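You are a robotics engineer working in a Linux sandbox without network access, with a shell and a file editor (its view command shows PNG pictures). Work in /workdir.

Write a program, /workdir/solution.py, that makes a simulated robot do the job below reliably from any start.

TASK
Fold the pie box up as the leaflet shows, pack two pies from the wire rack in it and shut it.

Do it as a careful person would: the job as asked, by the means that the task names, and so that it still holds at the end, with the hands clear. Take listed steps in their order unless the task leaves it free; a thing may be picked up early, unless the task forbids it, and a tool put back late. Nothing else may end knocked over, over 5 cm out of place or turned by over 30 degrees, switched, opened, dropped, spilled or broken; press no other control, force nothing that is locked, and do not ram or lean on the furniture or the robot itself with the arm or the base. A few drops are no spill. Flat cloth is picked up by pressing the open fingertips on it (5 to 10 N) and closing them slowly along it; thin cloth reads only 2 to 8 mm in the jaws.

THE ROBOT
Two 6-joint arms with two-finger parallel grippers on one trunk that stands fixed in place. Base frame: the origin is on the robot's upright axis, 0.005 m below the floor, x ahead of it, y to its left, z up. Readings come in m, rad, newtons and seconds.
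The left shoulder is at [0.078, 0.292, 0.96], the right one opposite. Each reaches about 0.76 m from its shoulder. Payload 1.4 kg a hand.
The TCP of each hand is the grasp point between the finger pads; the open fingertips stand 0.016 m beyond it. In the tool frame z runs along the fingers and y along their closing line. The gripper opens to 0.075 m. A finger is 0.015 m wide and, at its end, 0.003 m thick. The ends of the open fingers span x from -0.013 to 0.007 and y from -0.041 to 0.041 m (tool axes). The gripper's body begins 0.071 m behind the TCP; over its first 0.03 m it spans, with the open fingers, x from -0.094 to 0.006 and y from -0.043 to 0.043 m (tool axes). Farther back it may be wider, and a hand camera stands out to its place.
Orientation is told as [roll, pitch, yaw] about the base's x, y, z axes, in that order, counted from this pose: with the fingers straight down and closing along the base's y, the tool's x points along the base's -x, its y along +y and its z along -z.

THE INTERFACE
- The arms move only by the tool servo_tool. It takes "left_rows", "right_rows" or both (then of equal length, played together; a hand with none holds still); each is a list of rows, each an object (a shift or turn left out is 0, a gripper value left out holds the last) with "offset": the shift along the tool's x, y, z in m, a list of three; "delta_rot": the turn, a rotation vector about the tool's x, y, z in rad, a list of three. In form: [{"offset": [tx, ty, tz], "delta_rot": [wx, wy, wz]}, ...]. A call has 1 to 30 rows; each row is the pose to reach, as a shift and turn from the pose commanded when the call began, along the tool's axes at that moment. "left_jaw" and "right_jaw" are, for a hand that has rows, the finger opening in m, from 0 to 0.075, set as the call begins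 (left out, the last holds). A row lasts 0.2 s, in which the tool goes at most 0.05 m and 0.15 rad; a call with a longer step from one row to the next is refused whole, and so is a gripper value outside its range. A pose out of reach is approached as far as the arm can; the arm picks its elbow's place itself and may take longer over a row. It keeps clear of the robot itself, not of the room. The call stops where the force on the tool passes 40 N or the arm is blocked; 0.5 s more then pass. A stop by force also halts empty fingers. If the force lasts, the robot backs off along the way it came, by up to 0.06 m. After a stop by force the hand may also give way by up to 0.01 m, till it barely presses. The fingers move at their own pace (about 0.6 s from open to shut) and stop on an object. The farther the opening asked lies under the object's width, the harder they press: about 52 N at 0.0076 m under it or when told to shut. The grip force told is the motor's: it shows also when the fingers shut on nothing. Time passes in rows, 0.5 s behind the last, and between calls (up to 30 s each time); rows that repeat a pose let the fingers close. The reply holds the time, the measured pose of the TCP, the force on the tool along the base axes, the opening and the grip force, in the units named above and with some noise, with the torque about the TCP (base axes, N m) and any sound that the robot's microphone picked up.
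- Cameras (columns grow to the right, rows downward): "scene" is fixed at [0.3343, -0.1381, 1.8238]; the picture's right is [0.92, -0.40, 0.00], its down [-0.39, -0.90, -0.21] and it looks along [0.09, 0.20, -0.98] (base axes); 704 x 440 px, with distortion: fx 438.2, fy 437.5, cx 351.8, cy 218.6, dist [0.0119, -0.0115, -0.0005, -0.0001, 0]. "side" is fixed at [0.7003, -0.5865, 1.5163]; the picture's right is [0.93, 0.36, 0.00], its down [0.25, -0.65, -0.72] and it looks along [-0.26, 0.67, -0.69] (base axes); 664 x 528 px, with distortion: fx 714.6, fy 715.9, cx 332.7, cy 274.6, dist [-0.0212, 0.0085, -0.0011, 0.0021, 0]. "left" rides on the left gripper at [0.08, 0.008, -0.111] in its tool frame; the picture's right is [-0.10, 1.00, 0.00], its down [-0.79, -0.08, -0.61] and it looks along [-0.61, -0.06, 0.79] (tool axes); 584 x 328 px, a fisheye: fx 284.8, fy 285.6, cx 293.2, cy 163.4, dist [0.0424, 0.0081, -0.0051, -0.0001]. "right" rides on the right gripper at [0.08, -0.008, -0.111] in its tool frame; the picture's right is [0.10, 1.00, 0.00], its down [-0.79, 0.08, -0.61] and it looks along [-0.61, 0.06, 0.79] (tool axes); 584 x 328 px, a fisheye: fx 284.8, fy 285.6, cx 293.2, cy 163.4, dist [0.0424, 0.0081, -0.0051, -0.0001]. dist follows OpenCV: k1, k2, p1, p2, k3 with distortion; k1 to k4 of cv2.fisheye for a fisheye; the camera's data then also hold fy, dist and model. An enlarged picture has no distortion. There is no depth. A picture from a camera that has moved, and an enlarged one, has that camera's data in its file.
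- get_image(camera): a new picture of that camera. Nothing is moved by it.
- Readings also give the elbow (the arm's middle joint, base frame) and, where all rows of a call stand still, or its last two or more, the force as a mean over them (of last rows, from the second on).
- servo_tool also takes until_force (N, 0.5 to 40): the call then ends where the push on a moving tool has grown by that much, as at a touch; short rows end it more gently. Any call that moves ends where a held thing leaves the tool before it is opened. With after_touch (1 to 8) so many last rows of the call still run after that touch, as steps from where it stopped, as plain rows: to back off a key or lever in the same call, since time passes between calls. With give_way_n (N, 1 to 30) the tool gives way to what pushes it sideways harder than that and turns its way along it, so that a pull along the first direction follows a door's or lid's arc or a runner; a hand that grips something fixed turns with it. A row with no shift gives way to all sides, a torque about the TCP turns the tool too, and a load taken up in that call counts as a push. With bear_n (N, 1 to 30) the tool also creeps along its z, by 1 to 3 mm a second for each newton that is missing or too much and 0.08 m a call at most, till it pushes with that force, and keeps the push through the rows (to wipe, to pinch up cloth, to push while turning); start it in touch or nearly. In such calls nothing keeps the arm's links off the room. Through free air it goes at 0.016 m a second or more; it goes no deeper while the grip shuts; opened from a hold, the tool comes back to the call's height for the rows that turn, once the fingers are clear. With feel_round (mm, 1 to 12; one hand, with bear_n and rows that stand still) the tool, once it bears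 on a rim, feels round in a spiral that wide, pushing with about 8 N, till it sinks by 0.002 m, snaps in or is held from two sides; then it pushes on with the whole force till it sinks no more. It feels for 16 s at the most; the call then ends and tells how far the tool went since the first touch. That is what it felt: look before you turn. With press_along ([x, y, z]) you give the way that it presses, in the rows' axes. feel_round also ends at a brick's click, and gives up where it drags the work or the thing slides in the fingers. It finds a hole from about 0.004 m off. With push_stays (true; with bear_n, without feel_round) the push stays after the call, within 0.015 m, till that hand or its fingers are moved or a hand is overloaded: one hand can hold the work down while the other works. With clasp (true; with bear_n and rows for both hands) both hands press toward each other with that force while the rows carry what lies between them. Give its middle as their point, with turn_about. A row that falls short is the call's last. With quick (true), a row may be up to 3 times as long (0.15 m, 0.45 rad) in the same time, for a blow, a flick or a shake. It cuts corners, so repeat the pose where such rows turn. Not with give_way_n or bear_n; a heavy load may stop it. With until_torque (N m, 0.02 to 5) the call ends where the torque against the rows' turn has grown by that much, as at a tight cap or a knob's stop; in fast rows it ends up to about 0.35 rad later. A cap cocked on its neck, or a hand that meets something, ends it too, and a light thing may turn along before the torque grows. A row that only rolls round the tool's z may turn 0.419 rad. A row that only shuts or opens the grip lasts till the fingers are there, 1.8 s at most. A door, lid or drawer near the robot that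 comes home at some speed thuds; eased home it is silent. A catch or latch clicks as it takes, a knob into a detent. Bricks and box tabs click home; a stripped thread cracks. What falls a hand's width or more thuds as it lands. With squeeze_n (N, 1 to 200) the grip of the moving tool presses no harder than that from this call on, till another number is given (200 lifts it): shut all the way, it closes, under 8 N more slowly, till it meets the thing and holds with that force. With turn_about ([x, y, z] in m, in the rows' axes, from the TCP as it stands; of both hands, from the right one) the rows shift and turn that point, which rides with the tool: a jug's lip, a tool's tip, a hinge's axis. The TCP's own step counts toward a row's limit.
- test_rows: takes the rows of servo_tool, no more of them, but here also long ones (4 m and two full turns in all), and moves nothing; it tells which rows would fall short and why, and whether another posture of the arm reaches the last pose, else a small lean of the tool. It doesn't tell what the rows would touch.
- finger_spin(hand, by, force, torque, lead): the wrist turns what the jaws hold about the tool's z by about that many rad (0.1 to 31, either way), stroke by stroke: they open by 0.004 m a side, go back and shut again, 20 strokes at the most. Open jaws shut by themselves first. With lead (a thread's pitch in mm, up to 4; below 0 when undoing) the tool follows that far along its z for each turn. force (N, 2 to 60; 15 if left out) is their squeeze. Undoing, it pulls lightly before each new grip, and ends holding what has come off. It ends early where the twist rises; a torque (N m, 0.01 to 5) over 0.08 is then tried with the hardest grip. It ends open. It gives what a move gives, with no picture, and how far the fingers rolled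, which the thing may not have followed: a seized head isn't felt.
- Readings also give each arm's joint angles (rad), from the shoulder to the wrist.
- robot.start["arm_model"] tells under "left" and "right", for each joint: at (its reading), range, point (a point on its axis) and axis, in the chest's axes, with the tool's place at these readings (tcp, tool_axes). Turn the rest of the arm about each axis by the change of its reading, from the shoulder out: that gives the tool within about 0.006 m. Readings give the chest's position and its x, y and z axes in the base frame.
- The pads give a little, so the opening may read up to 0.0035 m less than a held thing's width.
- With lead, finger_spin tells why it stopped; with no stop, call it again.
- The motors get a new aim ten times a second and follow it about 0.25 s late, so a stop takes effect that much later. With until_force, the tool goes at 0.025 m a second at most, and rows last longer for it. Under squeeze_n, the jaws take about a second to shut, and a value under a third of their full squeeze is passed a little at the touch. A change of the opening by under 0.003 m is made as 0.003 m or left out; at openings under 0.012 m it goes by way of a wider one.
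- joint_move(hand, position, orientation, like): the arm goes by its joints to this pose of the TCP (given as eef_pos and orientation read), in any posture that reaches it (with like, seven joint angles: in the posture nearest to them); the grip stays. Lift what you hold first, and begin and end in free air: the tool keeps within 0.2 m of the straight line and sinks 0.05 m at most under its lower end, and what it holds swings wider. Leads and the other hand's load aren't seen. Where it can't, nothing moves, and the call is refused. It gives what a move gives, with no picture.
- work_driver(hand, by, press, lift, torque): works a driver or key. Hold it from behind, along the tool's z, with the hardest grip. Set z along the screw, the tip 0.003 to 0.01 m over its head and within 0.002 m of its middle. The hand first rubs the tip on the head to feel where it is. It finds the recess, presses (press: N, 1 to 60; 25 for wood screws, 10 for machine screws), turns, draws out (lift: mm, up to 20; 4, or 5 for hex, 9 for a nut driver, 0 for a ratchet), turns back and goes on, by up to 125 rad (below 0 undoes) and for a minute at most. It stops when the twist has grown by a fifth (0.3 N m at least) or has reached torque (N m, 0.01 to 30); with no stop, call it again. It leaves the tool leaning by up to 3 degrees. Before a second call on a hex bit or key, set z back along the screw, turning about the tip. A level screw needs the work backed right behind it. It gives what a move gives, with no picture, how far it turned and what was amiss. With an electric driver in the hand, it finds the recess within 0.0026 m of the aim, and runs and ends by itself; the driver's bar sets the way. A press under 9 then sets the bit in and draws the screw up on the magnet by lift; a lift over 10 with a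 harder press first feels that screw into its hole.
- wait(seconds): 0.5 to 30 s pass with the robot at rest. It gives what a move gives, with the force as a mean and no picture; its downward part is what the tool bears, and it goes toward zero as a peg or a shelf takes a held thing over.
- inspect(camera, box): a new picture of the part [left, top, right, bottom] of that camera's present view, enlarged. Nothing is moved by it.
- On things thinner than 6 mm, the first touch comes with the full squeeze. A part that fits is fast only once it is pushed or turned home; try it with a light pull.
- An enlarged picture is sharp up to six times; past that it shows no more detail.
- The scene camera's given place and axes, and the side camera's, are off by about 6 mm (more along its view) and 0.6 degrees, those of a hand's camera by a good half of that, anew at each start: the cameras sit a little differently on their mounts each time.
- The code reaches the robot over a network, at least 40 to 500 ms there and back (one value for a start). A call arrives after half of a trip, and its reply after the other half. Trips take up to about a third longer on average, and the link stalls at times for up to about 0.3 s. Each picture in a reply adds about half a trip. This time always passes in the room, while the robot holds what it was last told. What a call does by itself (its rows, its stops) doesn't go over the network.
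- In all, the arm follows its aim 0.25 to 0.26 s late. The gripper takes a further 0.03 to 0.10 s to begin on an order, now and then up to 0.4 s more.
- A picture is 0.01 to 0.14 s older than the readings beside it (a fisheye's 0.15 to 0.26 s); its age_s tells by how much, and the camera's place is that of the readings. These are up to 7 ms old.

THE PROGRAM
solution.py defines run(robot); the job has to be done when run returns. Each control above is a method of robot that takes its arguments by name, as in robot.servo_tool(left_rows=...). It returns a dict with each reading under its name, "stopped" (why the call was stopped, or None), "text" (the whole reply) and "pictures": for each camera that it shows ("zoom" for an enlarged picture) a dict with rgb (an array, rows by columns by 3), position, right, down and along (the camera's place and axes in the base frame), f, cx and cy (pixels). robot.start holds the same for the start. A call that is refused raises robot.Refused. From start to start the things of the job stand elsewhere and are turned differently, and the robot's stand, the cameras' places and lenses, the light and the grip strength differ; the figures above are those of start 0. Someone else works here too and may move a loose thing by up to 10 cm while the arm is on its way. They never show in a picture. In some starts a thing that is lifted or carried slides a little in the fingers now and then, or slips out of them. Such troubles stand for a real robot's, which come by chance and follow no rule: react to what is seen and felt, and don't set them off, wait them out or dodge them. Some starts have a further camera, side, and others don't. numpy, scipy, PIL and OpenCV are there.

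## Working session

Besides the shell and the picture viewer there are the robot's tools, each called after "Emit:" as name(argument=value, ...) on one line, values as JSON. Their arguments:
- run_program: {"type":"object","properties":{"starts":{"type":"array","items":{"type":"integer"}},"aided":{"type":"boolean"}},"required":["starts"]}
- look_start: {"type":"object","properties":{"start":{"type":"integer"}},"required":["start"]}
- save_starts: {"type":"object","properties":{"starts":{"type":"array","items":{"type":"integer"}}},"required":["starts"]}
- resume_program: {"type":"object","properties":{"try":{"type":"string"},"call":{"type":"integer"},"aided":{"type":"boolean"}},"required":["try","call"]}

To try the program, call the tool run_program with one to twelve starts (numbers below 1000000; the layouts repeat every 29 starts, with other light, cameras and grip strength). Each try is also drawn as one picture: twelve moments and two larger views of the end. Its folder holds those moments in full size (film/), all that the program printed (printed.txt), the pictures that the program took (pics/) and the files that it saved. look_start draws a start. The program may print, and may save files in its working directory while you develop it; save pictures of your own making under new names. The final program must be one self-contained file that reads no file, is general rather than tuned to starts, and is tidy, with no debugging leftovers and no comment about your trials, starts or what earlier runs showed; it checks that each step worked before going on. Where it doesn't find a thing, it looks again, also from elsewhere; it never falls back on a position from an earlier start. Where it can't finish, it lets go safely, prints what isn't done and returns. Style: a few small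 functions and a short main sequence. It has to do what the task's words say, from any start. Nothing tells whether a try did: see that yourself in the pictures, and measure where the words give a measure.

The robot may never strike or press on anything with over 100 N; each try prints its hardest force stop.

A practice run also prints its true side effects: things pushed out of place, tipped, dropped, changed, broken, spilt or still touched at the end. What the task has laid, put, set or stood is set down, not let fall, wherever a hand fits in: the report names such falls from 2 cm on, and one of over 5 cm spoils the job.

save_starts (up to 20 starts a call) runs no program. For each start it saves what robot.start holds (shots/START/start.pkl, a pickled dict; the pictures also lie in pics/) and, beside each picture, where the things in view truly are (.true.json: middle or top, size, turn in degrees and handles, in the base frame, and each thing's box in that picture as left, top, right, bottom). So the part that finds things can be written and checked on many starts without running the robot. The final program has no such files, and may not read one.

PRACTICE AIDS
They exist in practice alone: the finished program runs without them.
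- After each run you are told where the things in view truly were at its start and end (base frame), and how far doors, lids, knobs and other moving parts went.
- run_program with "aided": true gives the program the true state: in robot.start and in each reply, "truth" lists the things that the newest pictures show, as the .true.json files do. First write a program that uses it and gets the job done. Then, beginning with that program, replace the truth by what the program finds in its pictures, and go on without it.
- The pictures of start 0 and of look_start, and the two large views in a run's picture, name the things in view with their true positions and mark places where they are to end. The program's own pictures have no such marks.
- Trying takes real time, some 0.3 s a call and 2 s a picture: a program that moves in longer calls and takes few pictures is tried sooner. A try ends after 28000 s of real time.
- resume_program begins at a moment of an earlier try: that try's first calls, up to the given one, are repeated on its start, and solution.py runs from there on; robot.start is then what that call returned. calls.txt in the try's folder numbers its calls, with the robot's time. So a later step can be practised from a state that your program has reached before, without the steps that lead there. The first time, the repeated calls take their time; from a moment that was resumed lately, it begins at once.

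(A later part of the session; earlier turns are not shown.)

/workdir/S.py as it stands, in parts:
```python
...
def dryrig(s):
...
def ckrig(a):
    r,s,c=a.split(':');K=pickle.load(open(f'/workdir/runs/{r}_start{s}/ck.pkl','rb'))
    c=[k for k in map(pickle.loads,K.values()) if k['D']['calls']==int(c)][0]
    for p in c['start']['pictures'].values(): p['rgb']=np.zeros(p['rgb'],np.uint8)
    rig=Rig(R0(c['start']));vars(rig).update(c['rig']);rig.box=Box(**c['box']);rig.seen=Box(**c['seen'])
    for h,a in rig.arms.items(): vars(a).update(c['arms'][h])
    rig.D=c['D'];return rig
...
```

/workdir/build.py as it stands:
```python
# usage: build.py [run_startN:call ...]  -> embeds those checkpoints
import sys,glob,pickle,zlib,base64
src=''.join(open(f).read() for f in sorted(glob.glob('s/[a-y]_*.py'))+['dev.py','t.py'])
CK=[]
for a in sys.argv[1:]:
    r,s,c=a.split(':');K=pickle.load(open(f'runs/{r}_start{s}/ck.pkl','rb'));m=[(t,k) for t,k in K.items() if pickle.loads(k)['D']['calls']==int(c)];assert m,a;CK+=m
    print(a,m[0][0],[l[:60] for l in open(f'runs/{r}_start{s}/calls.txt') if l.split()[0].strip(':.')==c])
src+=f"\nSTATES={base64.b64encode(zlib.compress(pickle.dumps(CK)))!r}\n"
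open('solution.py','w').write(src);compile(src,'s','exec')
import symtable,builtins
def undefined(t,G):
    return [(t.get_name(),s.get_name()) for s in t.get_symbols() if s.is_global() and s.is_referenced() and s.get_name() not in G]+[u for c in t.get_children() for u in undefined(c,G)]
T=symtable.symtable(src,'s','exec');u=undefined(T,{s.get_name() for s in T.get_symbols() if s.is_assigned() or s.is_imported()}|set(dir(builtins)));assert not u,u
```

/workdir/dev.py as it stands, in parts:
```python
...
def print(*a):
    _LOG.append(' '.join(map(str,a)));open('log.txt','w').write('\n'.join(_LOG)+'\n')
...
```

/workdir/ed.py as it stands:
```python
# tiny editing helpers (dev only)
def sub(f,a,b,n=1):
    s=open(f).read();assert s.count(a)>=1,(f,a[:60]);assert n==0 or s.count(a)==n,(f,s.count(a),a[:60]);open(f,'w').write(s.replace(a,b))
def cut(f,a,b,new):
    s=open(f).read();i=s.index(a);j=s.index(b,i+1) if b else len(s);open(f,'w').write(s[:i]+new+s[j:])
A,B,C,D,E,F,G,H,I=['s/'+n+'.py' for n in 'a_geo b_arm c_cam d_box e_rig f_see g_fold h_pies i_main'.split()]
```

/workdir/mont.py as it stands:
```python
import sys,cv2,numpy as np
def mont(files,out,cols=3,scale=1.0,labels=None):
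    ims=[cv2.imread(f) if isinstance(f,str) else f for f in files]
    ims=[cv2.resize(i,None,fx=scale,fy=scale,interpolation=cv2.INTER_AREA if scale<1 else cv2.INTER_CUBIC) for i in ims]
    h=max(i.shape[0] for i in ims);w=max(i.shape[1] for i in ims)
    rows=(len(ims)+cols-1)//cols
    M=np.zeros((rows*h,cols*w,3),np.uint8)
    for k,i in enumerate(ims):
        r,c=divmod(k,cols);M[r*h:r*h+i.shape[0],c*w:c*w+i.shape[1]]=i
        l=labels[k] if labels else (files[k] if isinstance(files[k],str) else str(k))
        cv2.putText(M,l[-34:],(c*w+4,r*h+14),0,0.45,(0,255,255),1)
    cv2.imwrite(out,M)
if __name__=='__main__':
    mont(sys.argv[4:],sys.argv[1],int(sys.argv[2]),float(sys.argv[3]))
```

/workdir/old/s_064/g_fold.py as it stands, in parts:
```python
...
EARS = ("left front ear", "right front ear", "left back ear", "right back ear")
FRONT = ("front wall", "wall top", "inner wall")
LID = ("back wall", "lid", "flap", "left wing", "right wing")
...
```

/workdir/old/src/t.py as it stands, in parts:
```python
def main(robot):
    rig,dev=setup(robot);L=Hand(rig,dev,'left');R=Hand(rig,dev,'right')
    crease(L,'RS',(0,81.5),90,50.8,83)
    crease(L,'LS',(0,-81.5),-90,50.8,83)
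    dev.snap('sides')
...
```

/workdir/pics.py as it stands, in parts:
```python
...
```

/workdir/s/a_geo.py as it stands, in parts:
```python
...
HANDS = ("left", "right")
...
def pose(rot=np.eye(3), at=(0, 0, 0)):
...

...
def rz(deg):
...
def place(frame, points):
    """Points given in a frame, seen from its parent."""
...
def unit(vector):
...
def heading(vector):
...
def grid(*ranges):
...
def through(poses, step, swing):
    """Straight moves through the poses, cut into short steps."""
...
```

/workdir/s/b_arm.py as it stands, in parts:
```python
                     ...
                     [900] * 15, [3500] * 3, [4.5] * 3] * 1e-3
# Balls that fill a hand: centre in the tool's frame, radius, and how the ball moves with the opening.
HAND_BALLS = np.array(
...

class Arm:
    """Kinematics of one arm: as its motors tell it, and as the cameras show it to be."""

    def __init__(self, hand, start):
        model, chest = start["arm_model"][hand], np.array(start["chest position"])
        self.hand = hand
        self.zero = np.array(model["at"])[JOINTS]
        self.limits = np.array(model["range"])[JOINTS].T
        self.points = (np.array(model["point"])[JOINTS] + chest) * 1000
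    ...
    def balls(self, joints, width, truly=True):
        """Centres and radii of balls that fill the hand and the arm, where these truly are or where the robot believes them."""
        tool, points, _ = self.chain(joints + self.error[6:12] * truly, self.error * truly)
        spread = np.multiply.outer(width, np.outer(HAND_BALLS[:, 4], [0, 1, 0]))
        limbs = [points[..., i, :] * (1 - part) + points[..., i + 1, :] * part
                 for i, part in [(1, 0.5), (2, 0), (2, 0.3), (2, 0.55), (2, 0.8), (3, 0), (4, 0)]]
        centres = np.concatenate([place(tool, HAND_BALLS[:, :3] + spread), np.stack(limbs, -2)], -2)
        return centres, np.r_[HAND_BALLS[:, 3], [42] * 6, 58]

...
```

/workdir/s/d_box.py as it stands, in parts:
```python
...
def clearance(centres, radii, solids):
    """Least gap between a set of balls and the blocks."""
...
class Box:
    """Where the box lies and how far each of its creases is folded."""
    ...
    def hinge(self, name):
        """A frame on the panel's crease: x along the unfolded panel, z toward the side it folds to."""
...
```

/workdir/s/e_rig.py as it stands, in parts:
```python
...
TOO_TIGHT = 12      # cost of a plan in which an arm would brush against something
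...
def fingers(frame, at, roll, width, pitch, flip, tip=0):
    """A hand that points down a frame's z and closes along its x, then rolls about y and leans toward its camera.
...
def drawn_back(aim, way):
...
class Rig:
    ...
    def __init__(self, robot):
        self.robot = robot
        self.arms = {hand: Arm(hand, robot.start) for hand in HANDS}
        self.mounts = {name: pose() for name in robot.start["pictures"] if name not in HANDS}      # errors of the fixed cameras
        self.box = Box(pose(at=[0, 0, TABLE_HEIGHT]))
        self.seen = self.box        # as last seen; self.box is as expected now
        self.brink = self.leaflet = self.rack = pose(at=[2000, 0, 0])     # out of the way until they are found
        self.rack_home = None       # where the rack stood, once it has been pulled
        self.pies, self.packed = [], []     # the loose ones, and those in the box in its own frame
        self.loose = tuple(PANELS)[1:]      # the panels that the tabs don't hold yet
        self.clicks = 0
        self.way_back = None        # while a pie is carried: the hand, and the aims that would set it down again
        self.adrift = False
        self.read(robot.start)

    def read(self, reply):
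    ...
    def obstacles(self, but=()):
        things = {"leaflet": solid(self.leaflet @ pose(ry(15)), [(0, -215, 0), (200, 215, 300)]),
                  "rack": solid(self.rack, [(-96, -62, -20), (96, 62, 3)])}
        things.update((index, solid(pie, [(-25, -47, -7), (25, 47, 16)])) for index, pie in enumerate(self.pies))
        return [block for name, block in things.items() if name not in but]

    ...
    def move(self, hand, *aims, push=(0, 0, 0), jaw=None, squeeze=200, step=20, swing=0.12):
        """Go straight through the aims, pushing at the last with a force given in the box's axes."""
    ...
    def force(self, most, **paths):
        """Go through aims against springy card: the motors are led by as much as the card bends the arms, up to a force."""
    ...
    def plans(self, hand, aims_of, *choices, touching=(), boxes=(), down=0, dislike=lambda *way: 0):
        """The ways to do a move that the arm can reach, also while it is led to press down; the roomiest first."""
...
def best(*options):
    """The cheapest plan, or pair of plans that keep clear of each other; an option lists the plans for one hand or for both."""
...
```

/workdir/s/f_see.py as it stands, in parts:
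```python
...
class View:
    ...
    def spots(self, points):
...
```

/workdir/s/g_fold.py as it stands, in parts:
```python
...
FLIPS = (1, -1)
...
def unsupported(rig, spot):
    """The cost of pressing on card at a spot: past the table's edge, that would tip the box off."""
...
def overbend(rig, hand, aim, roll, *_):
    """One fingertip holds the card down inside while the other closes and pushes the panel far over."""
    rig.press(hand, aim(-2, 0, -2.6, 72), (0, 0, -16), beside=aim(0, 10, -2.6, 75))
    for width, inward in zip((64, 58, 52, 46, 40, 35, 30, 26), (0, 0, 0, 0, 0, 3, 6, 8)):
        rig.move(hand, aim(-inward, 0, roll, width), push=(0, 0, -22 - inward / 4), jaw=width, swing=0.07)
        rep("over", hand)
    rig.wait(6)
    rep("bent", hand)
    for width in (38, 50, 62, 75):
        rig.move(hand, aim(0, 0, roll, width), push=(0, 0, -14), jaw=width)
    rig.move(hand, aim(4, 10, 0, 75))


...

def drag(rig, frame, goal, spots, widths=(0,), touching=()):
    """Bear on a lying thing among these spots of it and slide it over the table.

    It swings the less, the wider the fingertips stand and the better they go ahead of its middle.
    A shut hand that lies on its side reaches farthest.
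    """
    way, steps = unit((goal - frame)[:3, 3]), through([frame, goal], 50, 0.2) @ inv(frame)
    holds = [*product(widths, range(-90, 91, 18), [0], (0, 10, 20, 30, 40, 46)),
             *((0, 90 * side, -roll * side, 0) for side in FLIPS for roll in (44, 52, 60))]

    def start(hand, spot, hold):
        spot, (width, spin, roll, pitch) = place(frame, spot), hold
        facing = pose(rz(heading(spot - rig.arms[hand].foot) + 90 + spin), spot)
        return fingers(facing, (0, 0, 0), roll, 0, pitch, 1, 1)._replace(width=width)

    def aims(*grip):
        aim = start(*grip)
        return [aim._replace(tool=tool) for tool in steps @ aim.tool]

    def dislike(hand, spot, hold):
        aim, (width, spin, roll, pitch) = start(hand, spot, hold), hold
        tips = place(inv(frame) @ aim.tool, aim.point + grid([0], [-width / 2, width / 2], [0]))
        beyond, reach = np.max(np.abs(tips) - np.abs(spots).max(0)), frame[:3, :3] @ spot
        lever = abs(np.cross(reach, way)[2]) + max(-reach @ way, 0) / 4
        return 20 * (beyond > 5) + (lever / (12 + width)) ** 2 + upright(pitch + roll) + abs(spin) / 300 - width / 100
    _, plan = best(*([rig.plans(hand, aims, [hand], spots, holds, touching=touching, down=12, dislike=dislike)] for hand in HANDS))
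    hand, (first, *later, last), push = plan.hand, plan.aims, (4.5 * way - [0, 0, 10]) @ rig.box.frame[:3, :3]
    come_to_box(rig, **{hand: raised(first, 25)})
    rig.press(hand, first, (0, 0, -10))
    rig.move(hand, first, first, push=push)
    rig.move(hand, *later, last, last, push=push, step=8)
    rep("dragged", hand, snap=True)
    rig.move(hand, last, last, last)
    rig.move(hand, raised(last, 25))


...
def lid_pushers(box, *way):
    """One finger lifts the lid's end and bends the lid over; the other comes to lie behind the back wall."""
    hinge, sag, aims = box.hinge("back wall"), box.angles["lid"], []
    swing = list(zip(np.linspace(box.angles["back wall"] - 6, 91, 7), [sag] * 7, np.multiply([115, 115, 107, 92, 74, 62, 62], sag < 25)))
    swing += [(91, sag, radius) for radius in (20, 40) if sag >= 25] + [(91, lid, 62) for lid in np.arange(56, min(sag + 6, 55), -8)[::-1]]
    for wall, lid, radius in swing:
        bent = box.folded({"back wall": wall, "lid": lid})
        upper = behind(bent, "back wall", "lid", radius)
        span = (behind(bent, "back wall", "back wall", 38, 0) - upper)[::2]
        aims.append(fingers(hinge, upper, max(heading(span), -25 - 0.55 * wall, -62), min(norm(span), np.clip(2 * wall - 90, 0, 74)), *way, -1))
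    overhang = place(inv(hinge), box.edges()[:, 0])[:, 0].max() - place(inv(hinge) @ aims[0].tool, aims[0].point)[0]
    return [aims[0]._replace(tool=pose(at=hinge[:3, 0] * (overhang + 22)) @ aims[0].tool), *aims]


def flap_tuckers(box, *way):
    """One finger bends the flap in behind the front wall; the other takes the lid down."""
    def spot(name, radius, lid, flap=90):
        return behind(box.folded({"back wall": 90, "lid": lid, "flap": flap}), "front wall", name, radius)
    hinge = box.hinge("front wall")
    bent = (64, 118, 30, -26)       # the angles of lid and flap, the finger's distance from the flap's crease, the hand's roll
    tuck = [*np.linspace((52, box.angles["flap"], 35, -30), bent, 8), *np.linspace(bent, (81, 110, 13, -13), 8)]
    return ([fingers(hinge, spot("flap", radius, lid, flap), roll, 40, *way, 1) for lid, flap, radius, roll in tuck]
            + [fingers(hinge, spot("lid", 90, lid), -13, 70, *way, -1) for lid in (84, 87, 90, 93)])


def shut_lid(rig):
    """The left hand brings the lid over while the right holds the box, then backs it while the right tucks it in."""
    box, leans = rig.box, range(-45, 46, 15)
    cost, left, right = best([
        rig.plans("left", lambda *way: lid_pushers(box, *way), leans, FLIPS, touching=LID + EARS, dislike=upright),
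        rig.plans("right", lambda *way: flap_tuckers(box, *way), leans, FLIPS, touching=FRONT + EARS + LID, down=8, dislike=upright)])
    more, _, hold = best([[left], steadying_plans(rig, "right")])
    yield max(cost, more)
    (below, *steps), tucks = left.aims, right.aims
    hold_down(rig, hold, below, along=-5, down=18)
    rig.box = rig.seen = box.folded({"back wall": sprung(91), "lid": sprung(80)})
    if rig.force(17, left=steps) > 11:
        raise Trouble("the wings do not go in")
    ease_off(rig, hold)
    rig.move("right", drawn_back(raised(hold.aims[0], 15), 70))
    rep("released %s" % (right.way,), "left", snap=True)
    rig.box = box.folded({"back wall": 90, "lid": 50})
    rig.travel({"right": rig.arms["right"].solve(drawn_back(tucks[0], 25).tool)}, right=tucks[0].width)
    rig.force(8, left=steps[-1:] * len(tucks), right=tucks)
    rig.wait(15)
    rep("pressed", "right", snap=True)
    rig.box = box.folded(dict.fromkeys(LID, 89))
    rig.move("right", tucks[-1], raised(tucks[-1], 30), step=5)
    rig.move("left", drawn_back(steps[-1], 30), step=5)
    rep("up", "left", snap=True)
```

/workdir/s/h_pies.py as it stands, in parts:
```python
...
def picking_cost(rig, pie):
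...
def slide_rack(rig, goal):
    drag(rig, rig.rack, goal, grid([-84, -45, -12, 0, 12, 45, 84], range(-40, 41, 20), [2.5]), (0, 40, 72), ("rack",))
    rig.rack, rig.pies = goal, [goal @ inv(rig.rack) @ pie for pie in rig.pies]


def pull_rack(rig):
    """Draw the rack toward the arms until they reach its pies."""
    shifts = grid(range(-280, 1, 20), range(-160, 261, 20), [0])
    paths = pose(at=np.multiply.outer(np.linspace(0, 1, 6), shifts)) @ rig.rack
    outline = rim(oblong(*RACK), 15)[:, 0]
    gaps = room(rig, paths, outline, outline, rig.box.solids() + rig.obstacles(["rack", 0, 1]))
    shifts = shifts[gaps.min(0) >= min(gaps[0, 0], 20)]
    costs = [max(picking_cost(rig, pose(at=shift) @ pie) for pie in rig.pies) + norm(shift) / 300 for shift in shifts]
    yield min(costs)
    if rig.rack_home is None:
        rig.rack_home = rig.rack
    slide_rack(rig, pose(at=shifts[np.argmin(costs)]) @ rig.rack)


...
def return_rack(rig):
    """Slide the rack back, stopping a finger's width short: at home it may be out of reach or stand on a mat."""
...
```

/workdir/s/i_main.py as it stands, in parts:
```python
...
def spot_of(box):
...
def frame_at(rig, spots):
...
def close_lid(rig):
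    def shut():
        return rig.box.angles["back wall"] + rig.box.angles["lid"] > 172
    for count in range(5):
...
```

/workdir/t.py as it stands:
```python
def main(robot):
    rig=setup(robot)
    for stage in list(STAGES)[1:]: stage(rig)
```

View /workdir/v/p.jpg

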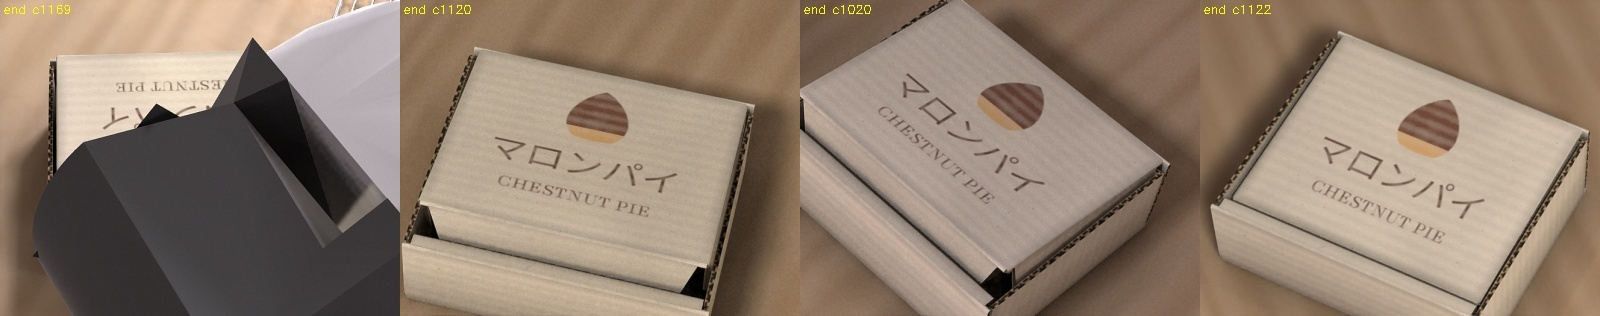

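```bash
cd /workdir && grep -B12 -A3 'TROUBLE' runs/078_start20/log.txt | sed 's/(the readings.*measured one//' | cut -c1-170 | tr '\n' ';'; echo; for s in 2 16 17 25 27; do echo "--$s"; grep -E -A8 '^== (pull_rack|return_rack)' runs/078_start$s/log.txt | grep -E '^(==|plan.*array|dragged|rack|pie)' | sed 's/ c[0-9]* \[[-0-9 ]*\] -\?[0-9]*\/0 |//; s/check.*//; s/^plan [-0-9.]* //; s/array//; s/  */ /g' | tr '\n' ';'; echo; done
```

```text
way -0.9 None;plan 0.60 [l, 0.6, 33, 0, -1];over c241 [0 1 0] 0/0 |LS95 |e[1 3 -1] w63 P[0 -3 -22];over c242 [0 1 0] 0/0 |LS102 |e[1 3 -1] w57 P[0 -2 -22];over c243 [0 1 0] 0/0 |LS108 |e[1 2 -1] w51 P[0 -2 -21];over c244 [0 1 0] 0/0 |LS114 |e[1 2 -1] w45 P[0 -2 -21];over c245 [0 1 0] 0/0 |LS121 |e[1 2 -1] w40 P[0 -1 -22];over c246 [0 1 0] 0/0 |LS130 |e[1 -1 -1] w34 P[0 -1 -22];over c247 [0 1 0] 0/0 |LS136 LF-3 LB-3 |e[1 -5 -1] w30 P[0 -1 -22];over c248 [0 1 0] 0/0 |LS140 LF-10 LB-10 |e[1 -9 -1] w27 P[0 0 -23];bent c249 [0 1 0] 0/0 | |e[1 -9 -1] w27 P[0 0 -23];NOTE c250 ['stopped in row 2 (left hand): the force on the tool passed its limit at 56 N '];TROUBLE stopped in row 2 (left hand): the force on the tool passed its limit at 56 N  c250 [-2 5 0] 1/0 |LS121 LF0 LB0 |e[0 0 0] w38 P[0 0 0] |e[-1 0 0] w0 P[0 0 0];look 0.60 err(0 0 0) c262 [-5 23 0] 4/0 |LS83;== crease ('left side',) ck263;way 0.1 [385 190 -85];
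--2
== pull_rack () ck914;[l, 0.69, left, [45. , 0. , 2.5], 72, -18, 0, 46];dragged |e[-7 -5 -5] w75 P[-3 1 -12];rack 0.55;pie 1.00;pie 0.98;== pull_rack () ck941;[l, -0.14, left, [-12. , 20. , 2.5], 72, 0, 0, 20];dragged |e[6 1 7] w75 P[-4 4 -12];rack 0.49;pie 0.97;pie 0.98;== pull_rack () ck967;[l, -0.13, left, [-12. , 20. , 2.5], 72, 0, 0, 20];dragged |e[1 0 3] w75 P[-4 3 -11];rack 0.47;pie 0.98;pie 0.98;== pull_rack () ck993;[l, -0.08, left, [ 0. , 20. , 2.5], 72, 18, 0, 20];dragged |e[2 0 5] w75 P[-5 1 -12];rack 0.48;pie 0.98;pie 0.84;== pack_pie () ck1019;== pull_rack () ck1049;[l, -0.45, left, [-12. , 20. , 2.5], 72, 0, 0, 20];dragged |e[-6 2 -3] w75 P[-3 2 -10];rack 0.45;pie 0.97;pie 0.44;pie 0.89;== pull_rack () ck1075;[l, -0.56, left, [-12. , 20. , 2.5], 72, 0, 0, 20] ;dragged |e[5 -7 -3] w75 P[4 -1 -10];rack 0.56;== pull_rack () ck1116;[l, -0.46, left, [12. , 20. , 2.5], 72, 0, 0, 20];dragged |e[5 -3 -2] w75 P[4 0 -9];rack 0.57;pie 0.96;pie 0.26;pie 0.48;
--16
== pull_rack () ck852;[l, 1.9, left, [12. , 40. , 2.5], 0, 90, -44, 0] ;draggedBW26 |e[-1 -15 -18] w0 P[-4 -5 -6];rack 0.55;== pull_rack () ck894;[l, 1.99, left, [ 0. , 40. , 2.5], 0, 90, -44, 0] ;dragged |e[-1 -5 -5] w0 P[-1 -3 -10];rack 0.58;pie 1.00;pie 1.00;== pack_pie () ck921;== return_rack () ck981;[l, 1.21, left, [ 0. , 20. , 2.5], 0, 90, -44, 0] ;dragged |e[-3 2 -3] w0 P[1 2 -8];rack 0.68;== shut_lid () ck1005;
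--17
== pull_rack () ck941;[r, -0.23, right, [-45. , 0. , 2.5], 72, 0, 0, 10];dragged |e[2 8 10] w75 P[-2 -4 -14];rack 0.59;pie 1.00;pie 1.00;== pull_rack () ck967;[r, -0.38, right, [0. , 0. , 2.5], 72, -18, 0, 10];dragged |e[2 -6 -1] w75 P[-1 -4 -10];rack 0.58;pie 1.00;pie 1.00;== pack_pie () ck993;
--25
== pull_rack () ck880;[r, 0.43, right, [-45. , 0. , 2.5], 72, 0, 0, 40];dragged |e[0 -14 -1] w75 P[-4 0 -14];rack 0.51;== pull_rack () ck922;[r, 0.04, right, [-45. , 0. , 2.5], 72, 0, 0, 40];dragged |e[2 -11 -7] w75 P[-3 -1 -11];rack 0.55;pie 1.00;pie 0.44;pie 0.85;== return_rack () ck1024;[r, -0.1, right, [-12. , 0. , 2.5], 72, 0, 0, 40];dragged |e[10 6 -3] w75 P[0 4 -10];rack 0.53;== shut_lid () ck1046;
--27
== pull_rack () ck876;[l, -0.04, left, [-45. , 40. , 2.5], 72, -18, 0, 30];dragged |e[-5 -11 -5] w75 P[1 -3 -11];rack 0.58;== return_rack () ck977;[l, -0.37, left, [-12. , 20. , 2.5], 72, 0, 0, 30] ;dragged |e[2 4 -2] w75 P[0 2 -8];rack 0.53;== shut_lid () ck999;
```

```bash
cd /workdir; cat > x.py <<'E'
from S import *
for r,cs in(('078:2',(914,941,967,993,1019,1049,1075,1116)),('078:16',(852,894,921,981,1005)),('078:17',(941,967,993)),('078:25',(880,922,948,1024,1046)),('078:27',(876,917,977,999))):
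  for c in cs:
    try: rig=ckrig(f'{r}:{c}')
    except IndexError: print(r,c,'?');continue
    print(r,c,rig.rack[:2,3].round(),round(heading(rig.rack[:,0])),[(place(inv(rig.rack),p[:3,3])[:2].round().tolist(),round((heading((inv(rig.rack)@p)[:,0])+90)%180-90),round(float(picking_cost(rig,p)),1)) for p in rig.pies],spot_of(rig.box).round())
E
python3 x.py; python3 pics.py 078 17 999 1029
```

```text
078:2 914 [729. 116.] 113 [([45.0, 1.0], -4, inf), ([-44.0, 0.0], 4, inf)] [485. 111. -60.]
078:2 941 [619. 234.] 111 [([-45.0, 0.0], 2, 0.5), ([63.0, -2.0], -27, 2.8)] [485. 111. -60.]
078:2 967 [619. 234.] 111 [([66.0, -3.0], -26, 3.7), ([-32.0, -9.0], 3, 0.5)] [485. 111. -60.]
078:2 993 [619. 234.] 111 [([70.0, -2.0], -23, 4.9), ([-17.0, -14.0], 2, 0.4)] [485. 111. -60.]
078:2 1019 [619. 234.] 111 [([21.0, -12.0], 2, 0.3), ([100.0, -10.0], -13, 7.5)] [485. 111. -60.]
078:2 1049 [619. 234.] 111 [([105.0, -15.0], -13, inf)] [486. 112. -60.]
078:2 1075 [621. 256.] 112 [([109.0, -13.0], -4, 5.7)] [485. 111. -60.]
078:2 1116 [599. 193.] 112 [([137.0, -29.0], -32, inf)] [407. 147. -85.]
078:16 852 [736.  36.] 75 [([-45.0, 1.0], -3, inf), ([44.0, -1.0], 4, inf)] [459. 108. -61.]
078:16 894 [736.  33.] 70 [([57.0, 49.0], 17, inf), ([-42.0, 57.0], 1, inf)] [379. 159. -88.]
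078:16 921 [592.  86.] 70 [([58.0, 48.0], 15, 0.1), ([-42.0, 57.0], 0, 0.1)] [380. 159. -88.]
078:16 981 [592.  86.] 70 [] [380. 159. -88.]
078:16 1005 [722.  44.] 75 [] [380. 159. -88.]
078:17 941 [ 532. -166.] 4 [([-44.0, -0.0], 4, 0.0), ([44.0, -1.0], -3, inf)] [430.  30. -72.]
078:17 967 [ 532. -167.] 4 [([44.0, 1.0], -3, inf), ([-84.0, 3.0], 4, 0.0)] [430.  30. -72.]
078:17 993 [ 493. -169.] 3 [([44.0, 0.0], -4, 0.0), ([-84.0, 3.0], 3, 0.0)] [430.  30. -72.]
078:25 880 [657.  -0.] 42 [([-44.0, 0.0], -2, inf), ([44.0, 1.0], 4, inf)] [459. 114. -61.]
078:25 922 [658.  -1.] 40 [([43.0, -0.0], 5, inf), ([-112.0, 108.0], 4, 0.2)] [387. 152. -85.]
078:25 948 [596.  36.] 40 [([42.0, -0.0], 5, 0.5), ([-117.0, 103.0], 11, 0.1)] [387. 153. -85.]
078:25 1024 [596.  36.] 40 [] [ 381.  189. -110.]
078:25 1046 [637.   5.] 41 [] [ 381.  189. -110.]
078:27 876 [694. 230.] 64 [([-44.0, -1.0], -1, 2.4), ([44.0, -1.0], 5, inf)] [512. 108. -61.]
078:27 917 [609. 233.] 63 [([-43.0, -0.0], -2, 0.1), ([45.0, 1.0], 3, 0.3)] [388. 188. -85.]
078:27 977 [609. 233.] 63 [] [388. 188. -85.]
078:27 999 [679. 230.] 64 [] [388. 188. -85.]
```

View /workdir/v/p.jpg

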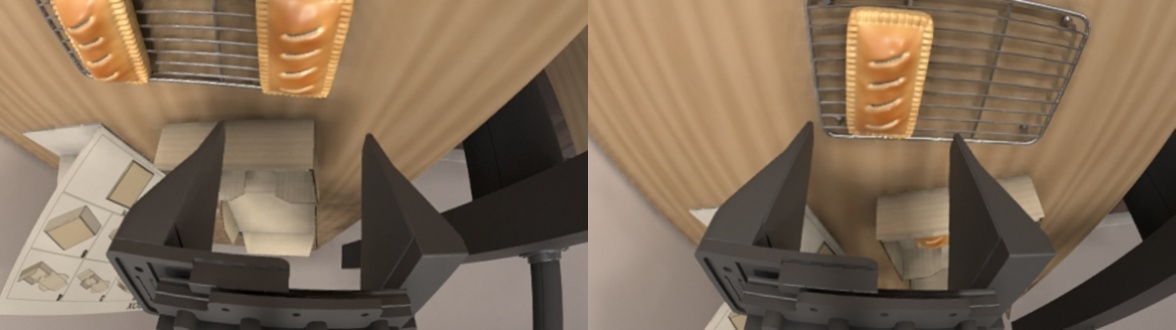

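```bash
cd /workdir && cat > e1.py <<'E'
from ed import *
cut(B,'# Balls that fill a hand','class Arm','''

def finger_balls(*rows):
    return [(x, side * radius * 0.6, z, radius, side / 2) for side in (-1, 1) for z, radius, row in rows for x in row]


def opened(balls, width):
    return balls[:, :3] + np.multiply.outer(width, np.outer(balls[:, 4], [0, 1, 0]))


# Balls that fill a hand: centre in the tool's frame, radius, and how the ball moves with the opening.
TIP_BALLS = np.array(finger_balls((13, 2, (5, -4)), (4, 3, (4, -4, -11)), (-5, 5, (2, -8, -17)), (-15, 7, (0, -12, -24)),
                                  (-25, 8, (-1, -17, -33))))
HAND_BALLS = np.array(
    finger_balls((-15, 7, (0, -24)), (-35, 10, (-3, -22, -41)), (-55, 13, (-5, -32, -60)), (-76, 15, (-8, -40, -72)))
    + [(x, y, -88, 20, 0) for x in (-10, -44, -78) for y in (-26, 26)]
    + [(-44, 0, -120, 42, 0), (-44, 0, -166, 42, 0), (86, 0, -119, 30, 0), (35, 0, -122, 18, 0)])


''')
sub(B,'''        spread = np.multiply.outer(width, np.outer(HAND_BALLS[:, 4], [0, 1, 0]))
''','')
sub(B,'HAND_BALLS[:, :3] + spread','opened(HAND_BALLS, width)')
cut(G,'def drag(rig','    hand, (first','''def drag(rig, frame, goal, spots, widths=(0,), touching=()):
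    """Bear on a lying thing among these spots of it, well clear of the pies, and slide it over the table.

    It swings the less, the wider the fingertips stand and the better they go ahead of its middle.
    """
    way, steps = unit((goal - frame)[:3, 3]), through([frame, goal], 50, 0.2) @ inv(frame)
    things, spins = rig.obstacles(["rack"]), range(-90, 91, 15)
    holds = [*product(widths, spins, [0], (0, 15, 30, 40, 47, 53)), *product([0], spins, (-50, -35, -18, 18, 35, 50), (0, 30, 53))]

    def start(hand, spot, hold):
        spot, (width, spin, roll, pitch) = place(frame, spot), hold
        facing = pose(rz(heading(spot - rig.arms[hand].foot) + 90 + spin), spot)
        return fingers(facing, (0, 0, 0), roll, 0, pitch, 1, 1)._replace(width=width)

    def aims(*grip):
        aim = start(*grip)
        return [aim._replace(tool=tool) for tool in steps @ aim.tool]

    def dislike(hand, spot, hold):
        aim, reach = start(hand, spot, hold), frame[:3, :3] @ spot
        tips = place(inv(frame) @ aim.tool, aim.point + grid([0], [-aim.width / 2, aim.width / 2], [0]))
        beyond = np.max(np.abs(tips) - np.abs(spots).max(0))
        lever = abs(np.cross(reach, way)[2]) + max(-reach @ way, 0) / 4
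        gap = clearance(place(aim.tool, opened(TIP_BALLS, aim.width)), TIP_BALLS[:, 3], things)
        return (TOO_TIGHT * (beyond > 3) + np.exp((7 - gap) / 2) + np.log1p((lever / (10 + aim.width)) ** 2)
                + 1 + aim.tool[2, 2] - aim.width / 200)
    free = spots[clearance(place(frame, spots)[:, None], 0, things) > 6]
    _, plan = best(*([rig.plans(hand, aims, [hand], free, holds, touching=touching, down=12, dislike=dislike)] for hand in HANDS))
''')
sub(H,'grid([-84, -45, -12, 0, 12, 45, 84], range(-40, 41, 20), [2.5]), (0, 40, 72)','grid([-84, -44, 0, 44, 84], range(-42, 43, 21), [2.5]), (0, 72)')
sub(H,'picking_cost(rig, pose(at=shift) @ pie)','picking_cost(rig, pose(at=shift - 15 * unit(shift)) @ pie)')
sub(E,'[(-25, -47, -7), (25, 47, 16)]','[(-24, -47, -7), (24, 47, 19)]')
sub(G,'for width in (38, 50, 62, 75):','for width in (32, 40, 50, 62, 75):')
# lid
sub(G,'''    """One finger bends the flap in behind the front wall; the other takes the lid down."""''','''    """One finger bends the flap in behind the front wall and rolls up out of the gap; the other takes the lid down."""''')
sub(G,'''[fingers(hinge, spot("lid", 90, lid), -13, 70, *way, -1) for lid in (84, 87, 90, 93)])''','''[fingers(hinge, spot("lid", 88, lid), roll, 40, *way, -1) for lid, roll in ((81, -2), (82, 8), (86, 8), (90, 8), (95, 8))])''')
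sub(G,'''    return [aims[0]._replace(tool=pose(at=hinge[:3, 0] * (overhang + 22)) @ aims[0].tool), *aims]''','''    return [aims[0]._replace(tool=pose(at=hinge[:3, 0] * (overhang + 22)) @ aims[0].tool), *aims, drawn_back(aims[-1], 20)]''')
sub(G,'(below, *steps), tucks = left.aims, right.aims','(below, *steps, away), tucks = left.aims, right.aims')
sub(G,'''    rig.force(8, left=steps[-1:] * len(tucks), right=tucks)
''','''    rig.lid_home = rig.force(8, left=steps[-1:] * len(tucks), right=tucks) < 12
''')
sub(G,'rig.move("left", drawn_back(steps[-1], 30), step=5)','rig.move("left", away, step=5)')
sub(E,'''        self.clicks = 0
''','''        self.clicks = 0
        self.lid_home = False       # whether a finger has felt the lid go all the way down
''')
sub(I,'return rig.box.angles["back wall"] + rig.box.angles["lid"] > 172','return rig.lid_home and rig.box.angles["back wall"] + rig.box.angles["lid"] > 173')
E
python3 e1.py; cat > x.py <<'E'
import S
from S import *
from multiprocessing import Pool
def one(s):
    t=time.time();rig=dryrig(s) if type(s)==int else ckrig(s);o=[s];S.rep=lambda t='',*a,**k:o.append(re.sub(r"array|[ '()]|left|right|\.0?(?=,)|plan",'',t)) if 'array' in t else 0
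    rig.box=Box(frame_at(rig,np.array([385,200,-80.])),ckrig('075:16:854').box.angles)
    S.come_to_box=lambda *a,**k:0;rig.move=lambda *a,**k:0
    rig.press=lambda h,aim,p:o.append('gap%.0f'%clearance(place(aim.tool, opened(TIP_BALLS, aim.width)), TIP_BALLS[:, 3], rig.obstacles(['rack'])))
    try: list(pull_rack(rig));o.append((rig.rack-rig.rack_home)[:2,3]);rig.pies=[];type(s)==str and list(return_rack(rig))
    except (S.Trouble) as e: o.append(repr(e))
    return o,round(time.time()-t)
for r in Pool(2).imap(one,['078:2:914','078:16:852','078:17:941','078:25:880','078:27:876',5,13,21,24,7]): print(r,flush=True)
E
cp x.py rk.py; python3 x.py
```

```text
(['078:2:914', '1.71[l,1.71,,[84.,42.,2.5],0,30,-18,30]', 'gap10', array([-160.,  100.]), '0.35[l,0.35,,[0.,0.,2.5],0,-75,35,30]', 'gap185'], 47)
(['078:16:852', '2.56[l,2.56,,[0.,42.,2.5],0,60,-35,53]', 'gap7', array([-160.,   60.]), '0.76[l,0.76,,[0.,0.,2.5],0,-60,50,30]', 'gap254'], 45)
(['078:17:941', '0.58[r,0.58,,[-84.,0.,2.5],0,90,-18,0]', 'gap12', array([-60.,   0.]), '-0.35[r,-0.35,,[0.,0.,2.5],72,90,0,0]', 'gap151'], 30)
(['078:25:880', '1.37[r,1.37,,[-84.,0.,2.5],72,15,0,47]', 'gap8', array([-120.,   40.]), '-0.02[l,-0.02,,[0.,21.,2.5],72,15,0,40]', 'gap269'], 38)
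(['078:27:876', '2.90[l,2.9,,[0.,42.,2.5],0,90,-35,0]', 'gap7', array([-100.,    0.]), '-0.10[l,-0.1,,[0.,21.,2.5],72,0,0,30]', 'gap134'], 33)
([5, '2.55[r,2.55,,[84.,0.,2.5],72,-15,0,47]', 'gap7', array([-180.,  160.])], 19)
([13, '1.23[r,1.23,,[84.,-42.,2.5],0,-60,18,0]', 'gap15', array([-160.,  -40.])], 20)
([21, '0.95[r,0.95,,[84.,0.,2.5],72,-45,0,47]', 'gap8', array([-120.,    0.])], 28)
([24, '0.54[l,0.54,,[-84.,42.,2.5],0,-60,35,0]', 'gap10', array([-140.,   60.])], 17)
([7, '0.91[r,0.91,,[0.,42.,2.5],0,-45,0,30]', 'gap9', array([-140.,  120.])], 19)
```

```bash
cd /workdir
timeout 570 python3 dry.py "[17,23,28,1,12,15]" | sed 's/ \(fold[LR][FB]E\|pack\|pres\)[-0-9.]*,\[[-0-9,.]*\]//g'
```

```text
17 t53 br7: creaLW1.4,[385,110,-85] creaRW-1.0,[385,110,-85] creaRW0.9,[385,110,-85] tip_BW1.3,[385,110,-85] foldRW1.7,[385,110,-73] foldRW1.0,[385,110,-61] fold1.5,[385,150,-85] shut0.7,[385,150,-85]
23 t65 br-12: tip_FW0.0,[435,190,-85] creaLW0.5,[410,150,-97] creaLW1.6,[435,150,-97] creaRW-1.4,[435,150,-97] creaRW-1.2,[435,150,-97] tip_BW1.0,[410,150,-97] foldLW0.8,[410,110,-85] foldRW0.6,[410,110,-85] foldRW1.0,[410,70,-73] foldRW0.3,[410,70,-61] fold1.5,[410,110,-85] shut0.5,[410,110,-85]
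28 t100 br-13: creaLW1.2,[410,150,-85] creaRW-1.4,[410,150,-85] creaRW-1.2,[410,150,-85] tip_BW0.9,[410,150,-85] foldLW0.3,[410,150,-85] foldLW-1.0,[410,150,-85] foldRW1.7,[410,150,-73] foldRW0.2,[410,150,-73] foldRW1.2,[385,110,-61] fold1.6,[385,150,-85] pull-1.3,[385,150,-85]{0.68[r,0.68,,[-84.,0.,2.5],0,-90,35,0]} retu-1.5,[385,150,-85]{-0.35[r,-0.35,,[0.,0.,2.5],72,-90,0,0]} shut1.1,[385,150,-85]
1 t63 br-5: creaLW1.4,[385,150,-85] creaLW0.5,[385,150,-85] creaRW-1.4,[385,150,-85] creaRW-1.2,[385,150,-85] tip_BW1.0,[385,190,-85] foldLW1.4,[385,150,-85] foldRW0.8,[385,150,-85] foldRW1.4,[385,110,-73] foldRW1.4,[410,110,-61] fold1.5,[385,150,-85] shut0.9,[385,150,-85]
12 t54 br2: foldRW1.5,[385,110,-73] foldRW0.7,[385,70,-61] fold1.5,[385,150,-85] shut1.0,[385,150,-85]
15 t89 br-9: creaLS0.3,[410,190,-97] creaRS-1.4,[410,190,-97] creaRS-1.3,[410,190,-97] creaRS-1.3,[410,190,-97] creaRS-1.3,[410,190,-97] creaRS-1.4,[410,190,-97] tip_FW-0.4,[410,150,-85] creaLW0.2,[410,150,-97] creaLW1.1,[410,150,-97] creaRW-1.4,[410,150,-97] creaRW-1.3,[410,150,-97] tip_BW0.3,[410,190,-97] foldLW0.9,[410,110,-85] foldRW1.0,[410,110,-85] foldRW1.0,[410,70,-73] foldRW0.4,[410,70,-61] fold1.5,[410,150,-85] shut0.5,[410,150,-85]
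```

```bash
cd /workdir && cat > x.py <<'E'
import S
from S import *
src=open('s/g_fold.py').read()
for a in('078:25:1046','078:16:1005'):
  rig=ckrig(a)
  for r in(8,4,0,-13):
    exec(src.replace('(82, 8), (86, 8), (90, 8), (95, 8)',f'(82,{r}),(86,{r}),(90,{r}),(95,{r})').replace('(81, -2)',f'(81,{min(r,-2)})'),vars(S))
    box,leans=rig.box,range(-45,46,15)
    c,l,R=S.best([rig.plans("left", lambda *way: S.lid_pushers(box, *way), leans, FLIPS, touching=LID + EARS, dislike=upright),rig.plans("right", lambda *way: S.flap_tuckers(box, *way), leans, FLIPS, touching=FRONT + EARS + LID, down=8, dislike=upright)])
    G=[cdist(x[-2],y.reshape(-1,3))-l.radii[:,None]-np.resize(R.radii,y.size//3) for x,y in zip(l.centres,R.centres)];i,j=np.unravel_index(G[0].argmin(),G[0].shape)
    print(a,r,round(c,2),l.way,round(l.cost,2),R.way,round(R.cost,2),[round(g.min()) for g in G],i,divmod(j,len(R.radii)))
E
python3 x.py
```

```text
Traceback (most recent call last):
  File "/workdir/x.py", line 9, in <module>
    c,l,R=S.best([rig.plans("left", lambda *way: S.lid_pushers(box, *way), leans, FLIPS, touching=LID + EARS, dislike=upright),rig.plans("right", lambda *way: S.flap_tuckers(box, *way), leans, FLIPS, touching=FRONT + EARS + LID, down=8, dislike=upright)])
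          ~~~~~~^^^^^^^^^^^^^^^^^^^^^^^^^^^^^^^^^^^^^^^^^^^^^^^^^^^^^^^^^^^^^^^^^^^^^^^^^^^^^^^^^^^^^^^^^^^^^^^^^^^^^^^^^^^^^^^^^^^^^^^^^^^^^^^^^^^^^^^^^^^^^^^^^^^^^^^^^^^^^^^^^^^^^^^^^^^^^^^^^^^^^^^^^^^^^^^^^^^^^^^^^^^^^^^^^^^^^^^^^^^^^^^^^^^^^^^^^^^^^^^
  File "/workdir/s/e_rig.py", line 254, in best
    raise Trouble("out of reach")
S.Trouble: out of reach
```

```bash
cd /workdir && sed -i 's/  rig=ckrig(a)/  rig=ckrig(a);rig.box=Box(frame_at(rig,HANDY*1.),rig.box.angles)/' x.py && python3 x.py 2>&1 | cut -c1-150
```

```text
078:25:1046 8 2.29 (15, 1) 0.13 (45, -1) 0.86 [21, 27] 0 (np.int64(20), np.int64(15))
078:25:1046 4 1.55 (15, 1) 0.13 (30, -1) 0.27 [24, 23] 0 (np.int64(20), np.int64(17))
078:25:1046 0 1.21 (15, 1) 0.13 (30, -1) 0.27 [29, 35] 0 (np.int64(20), np.int64(17))
078:25:1046 -13 0.66 (15, 1) 0.13 (15, -1) 0.06 [41, 52] 0 (np.int64(16), np.int64(11))
078:16:1005 8 3.27 (15, 1) 0.25 (45, -1) 1.54 [21, 19] 0 (np.int64(20), np.int64(15))
078:16:1005 4 1.99 (15, 1) 0.25 (30, -1) 0.3 [23, 19] 0 (np.int64(20), np.int64(17))
078:16:1005 0 1.4 (15, 1) 0.25 (30, -1) 0.29 [28, 30] 0 (np.int64(20), np.int64(17))
078:16:1005 -13 0.78 (15, 1) 0.25 (15, -1) 0.07 [41, 45] 0 (np.int64(16), np.int64(13))
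```

```bash
cd /workdir && cat > e1.py <<'E'
from ed import *
sub(G,'((81, -2), (82, 8), (86, 8), (90, 8), (95, 8))','((81, -5), (81, 2), (85, 2), (90, 2), (95, 2))')
E
python3 e1.py; python3 build.py && cp -r s old/s_079
```

```text
(no output)
```

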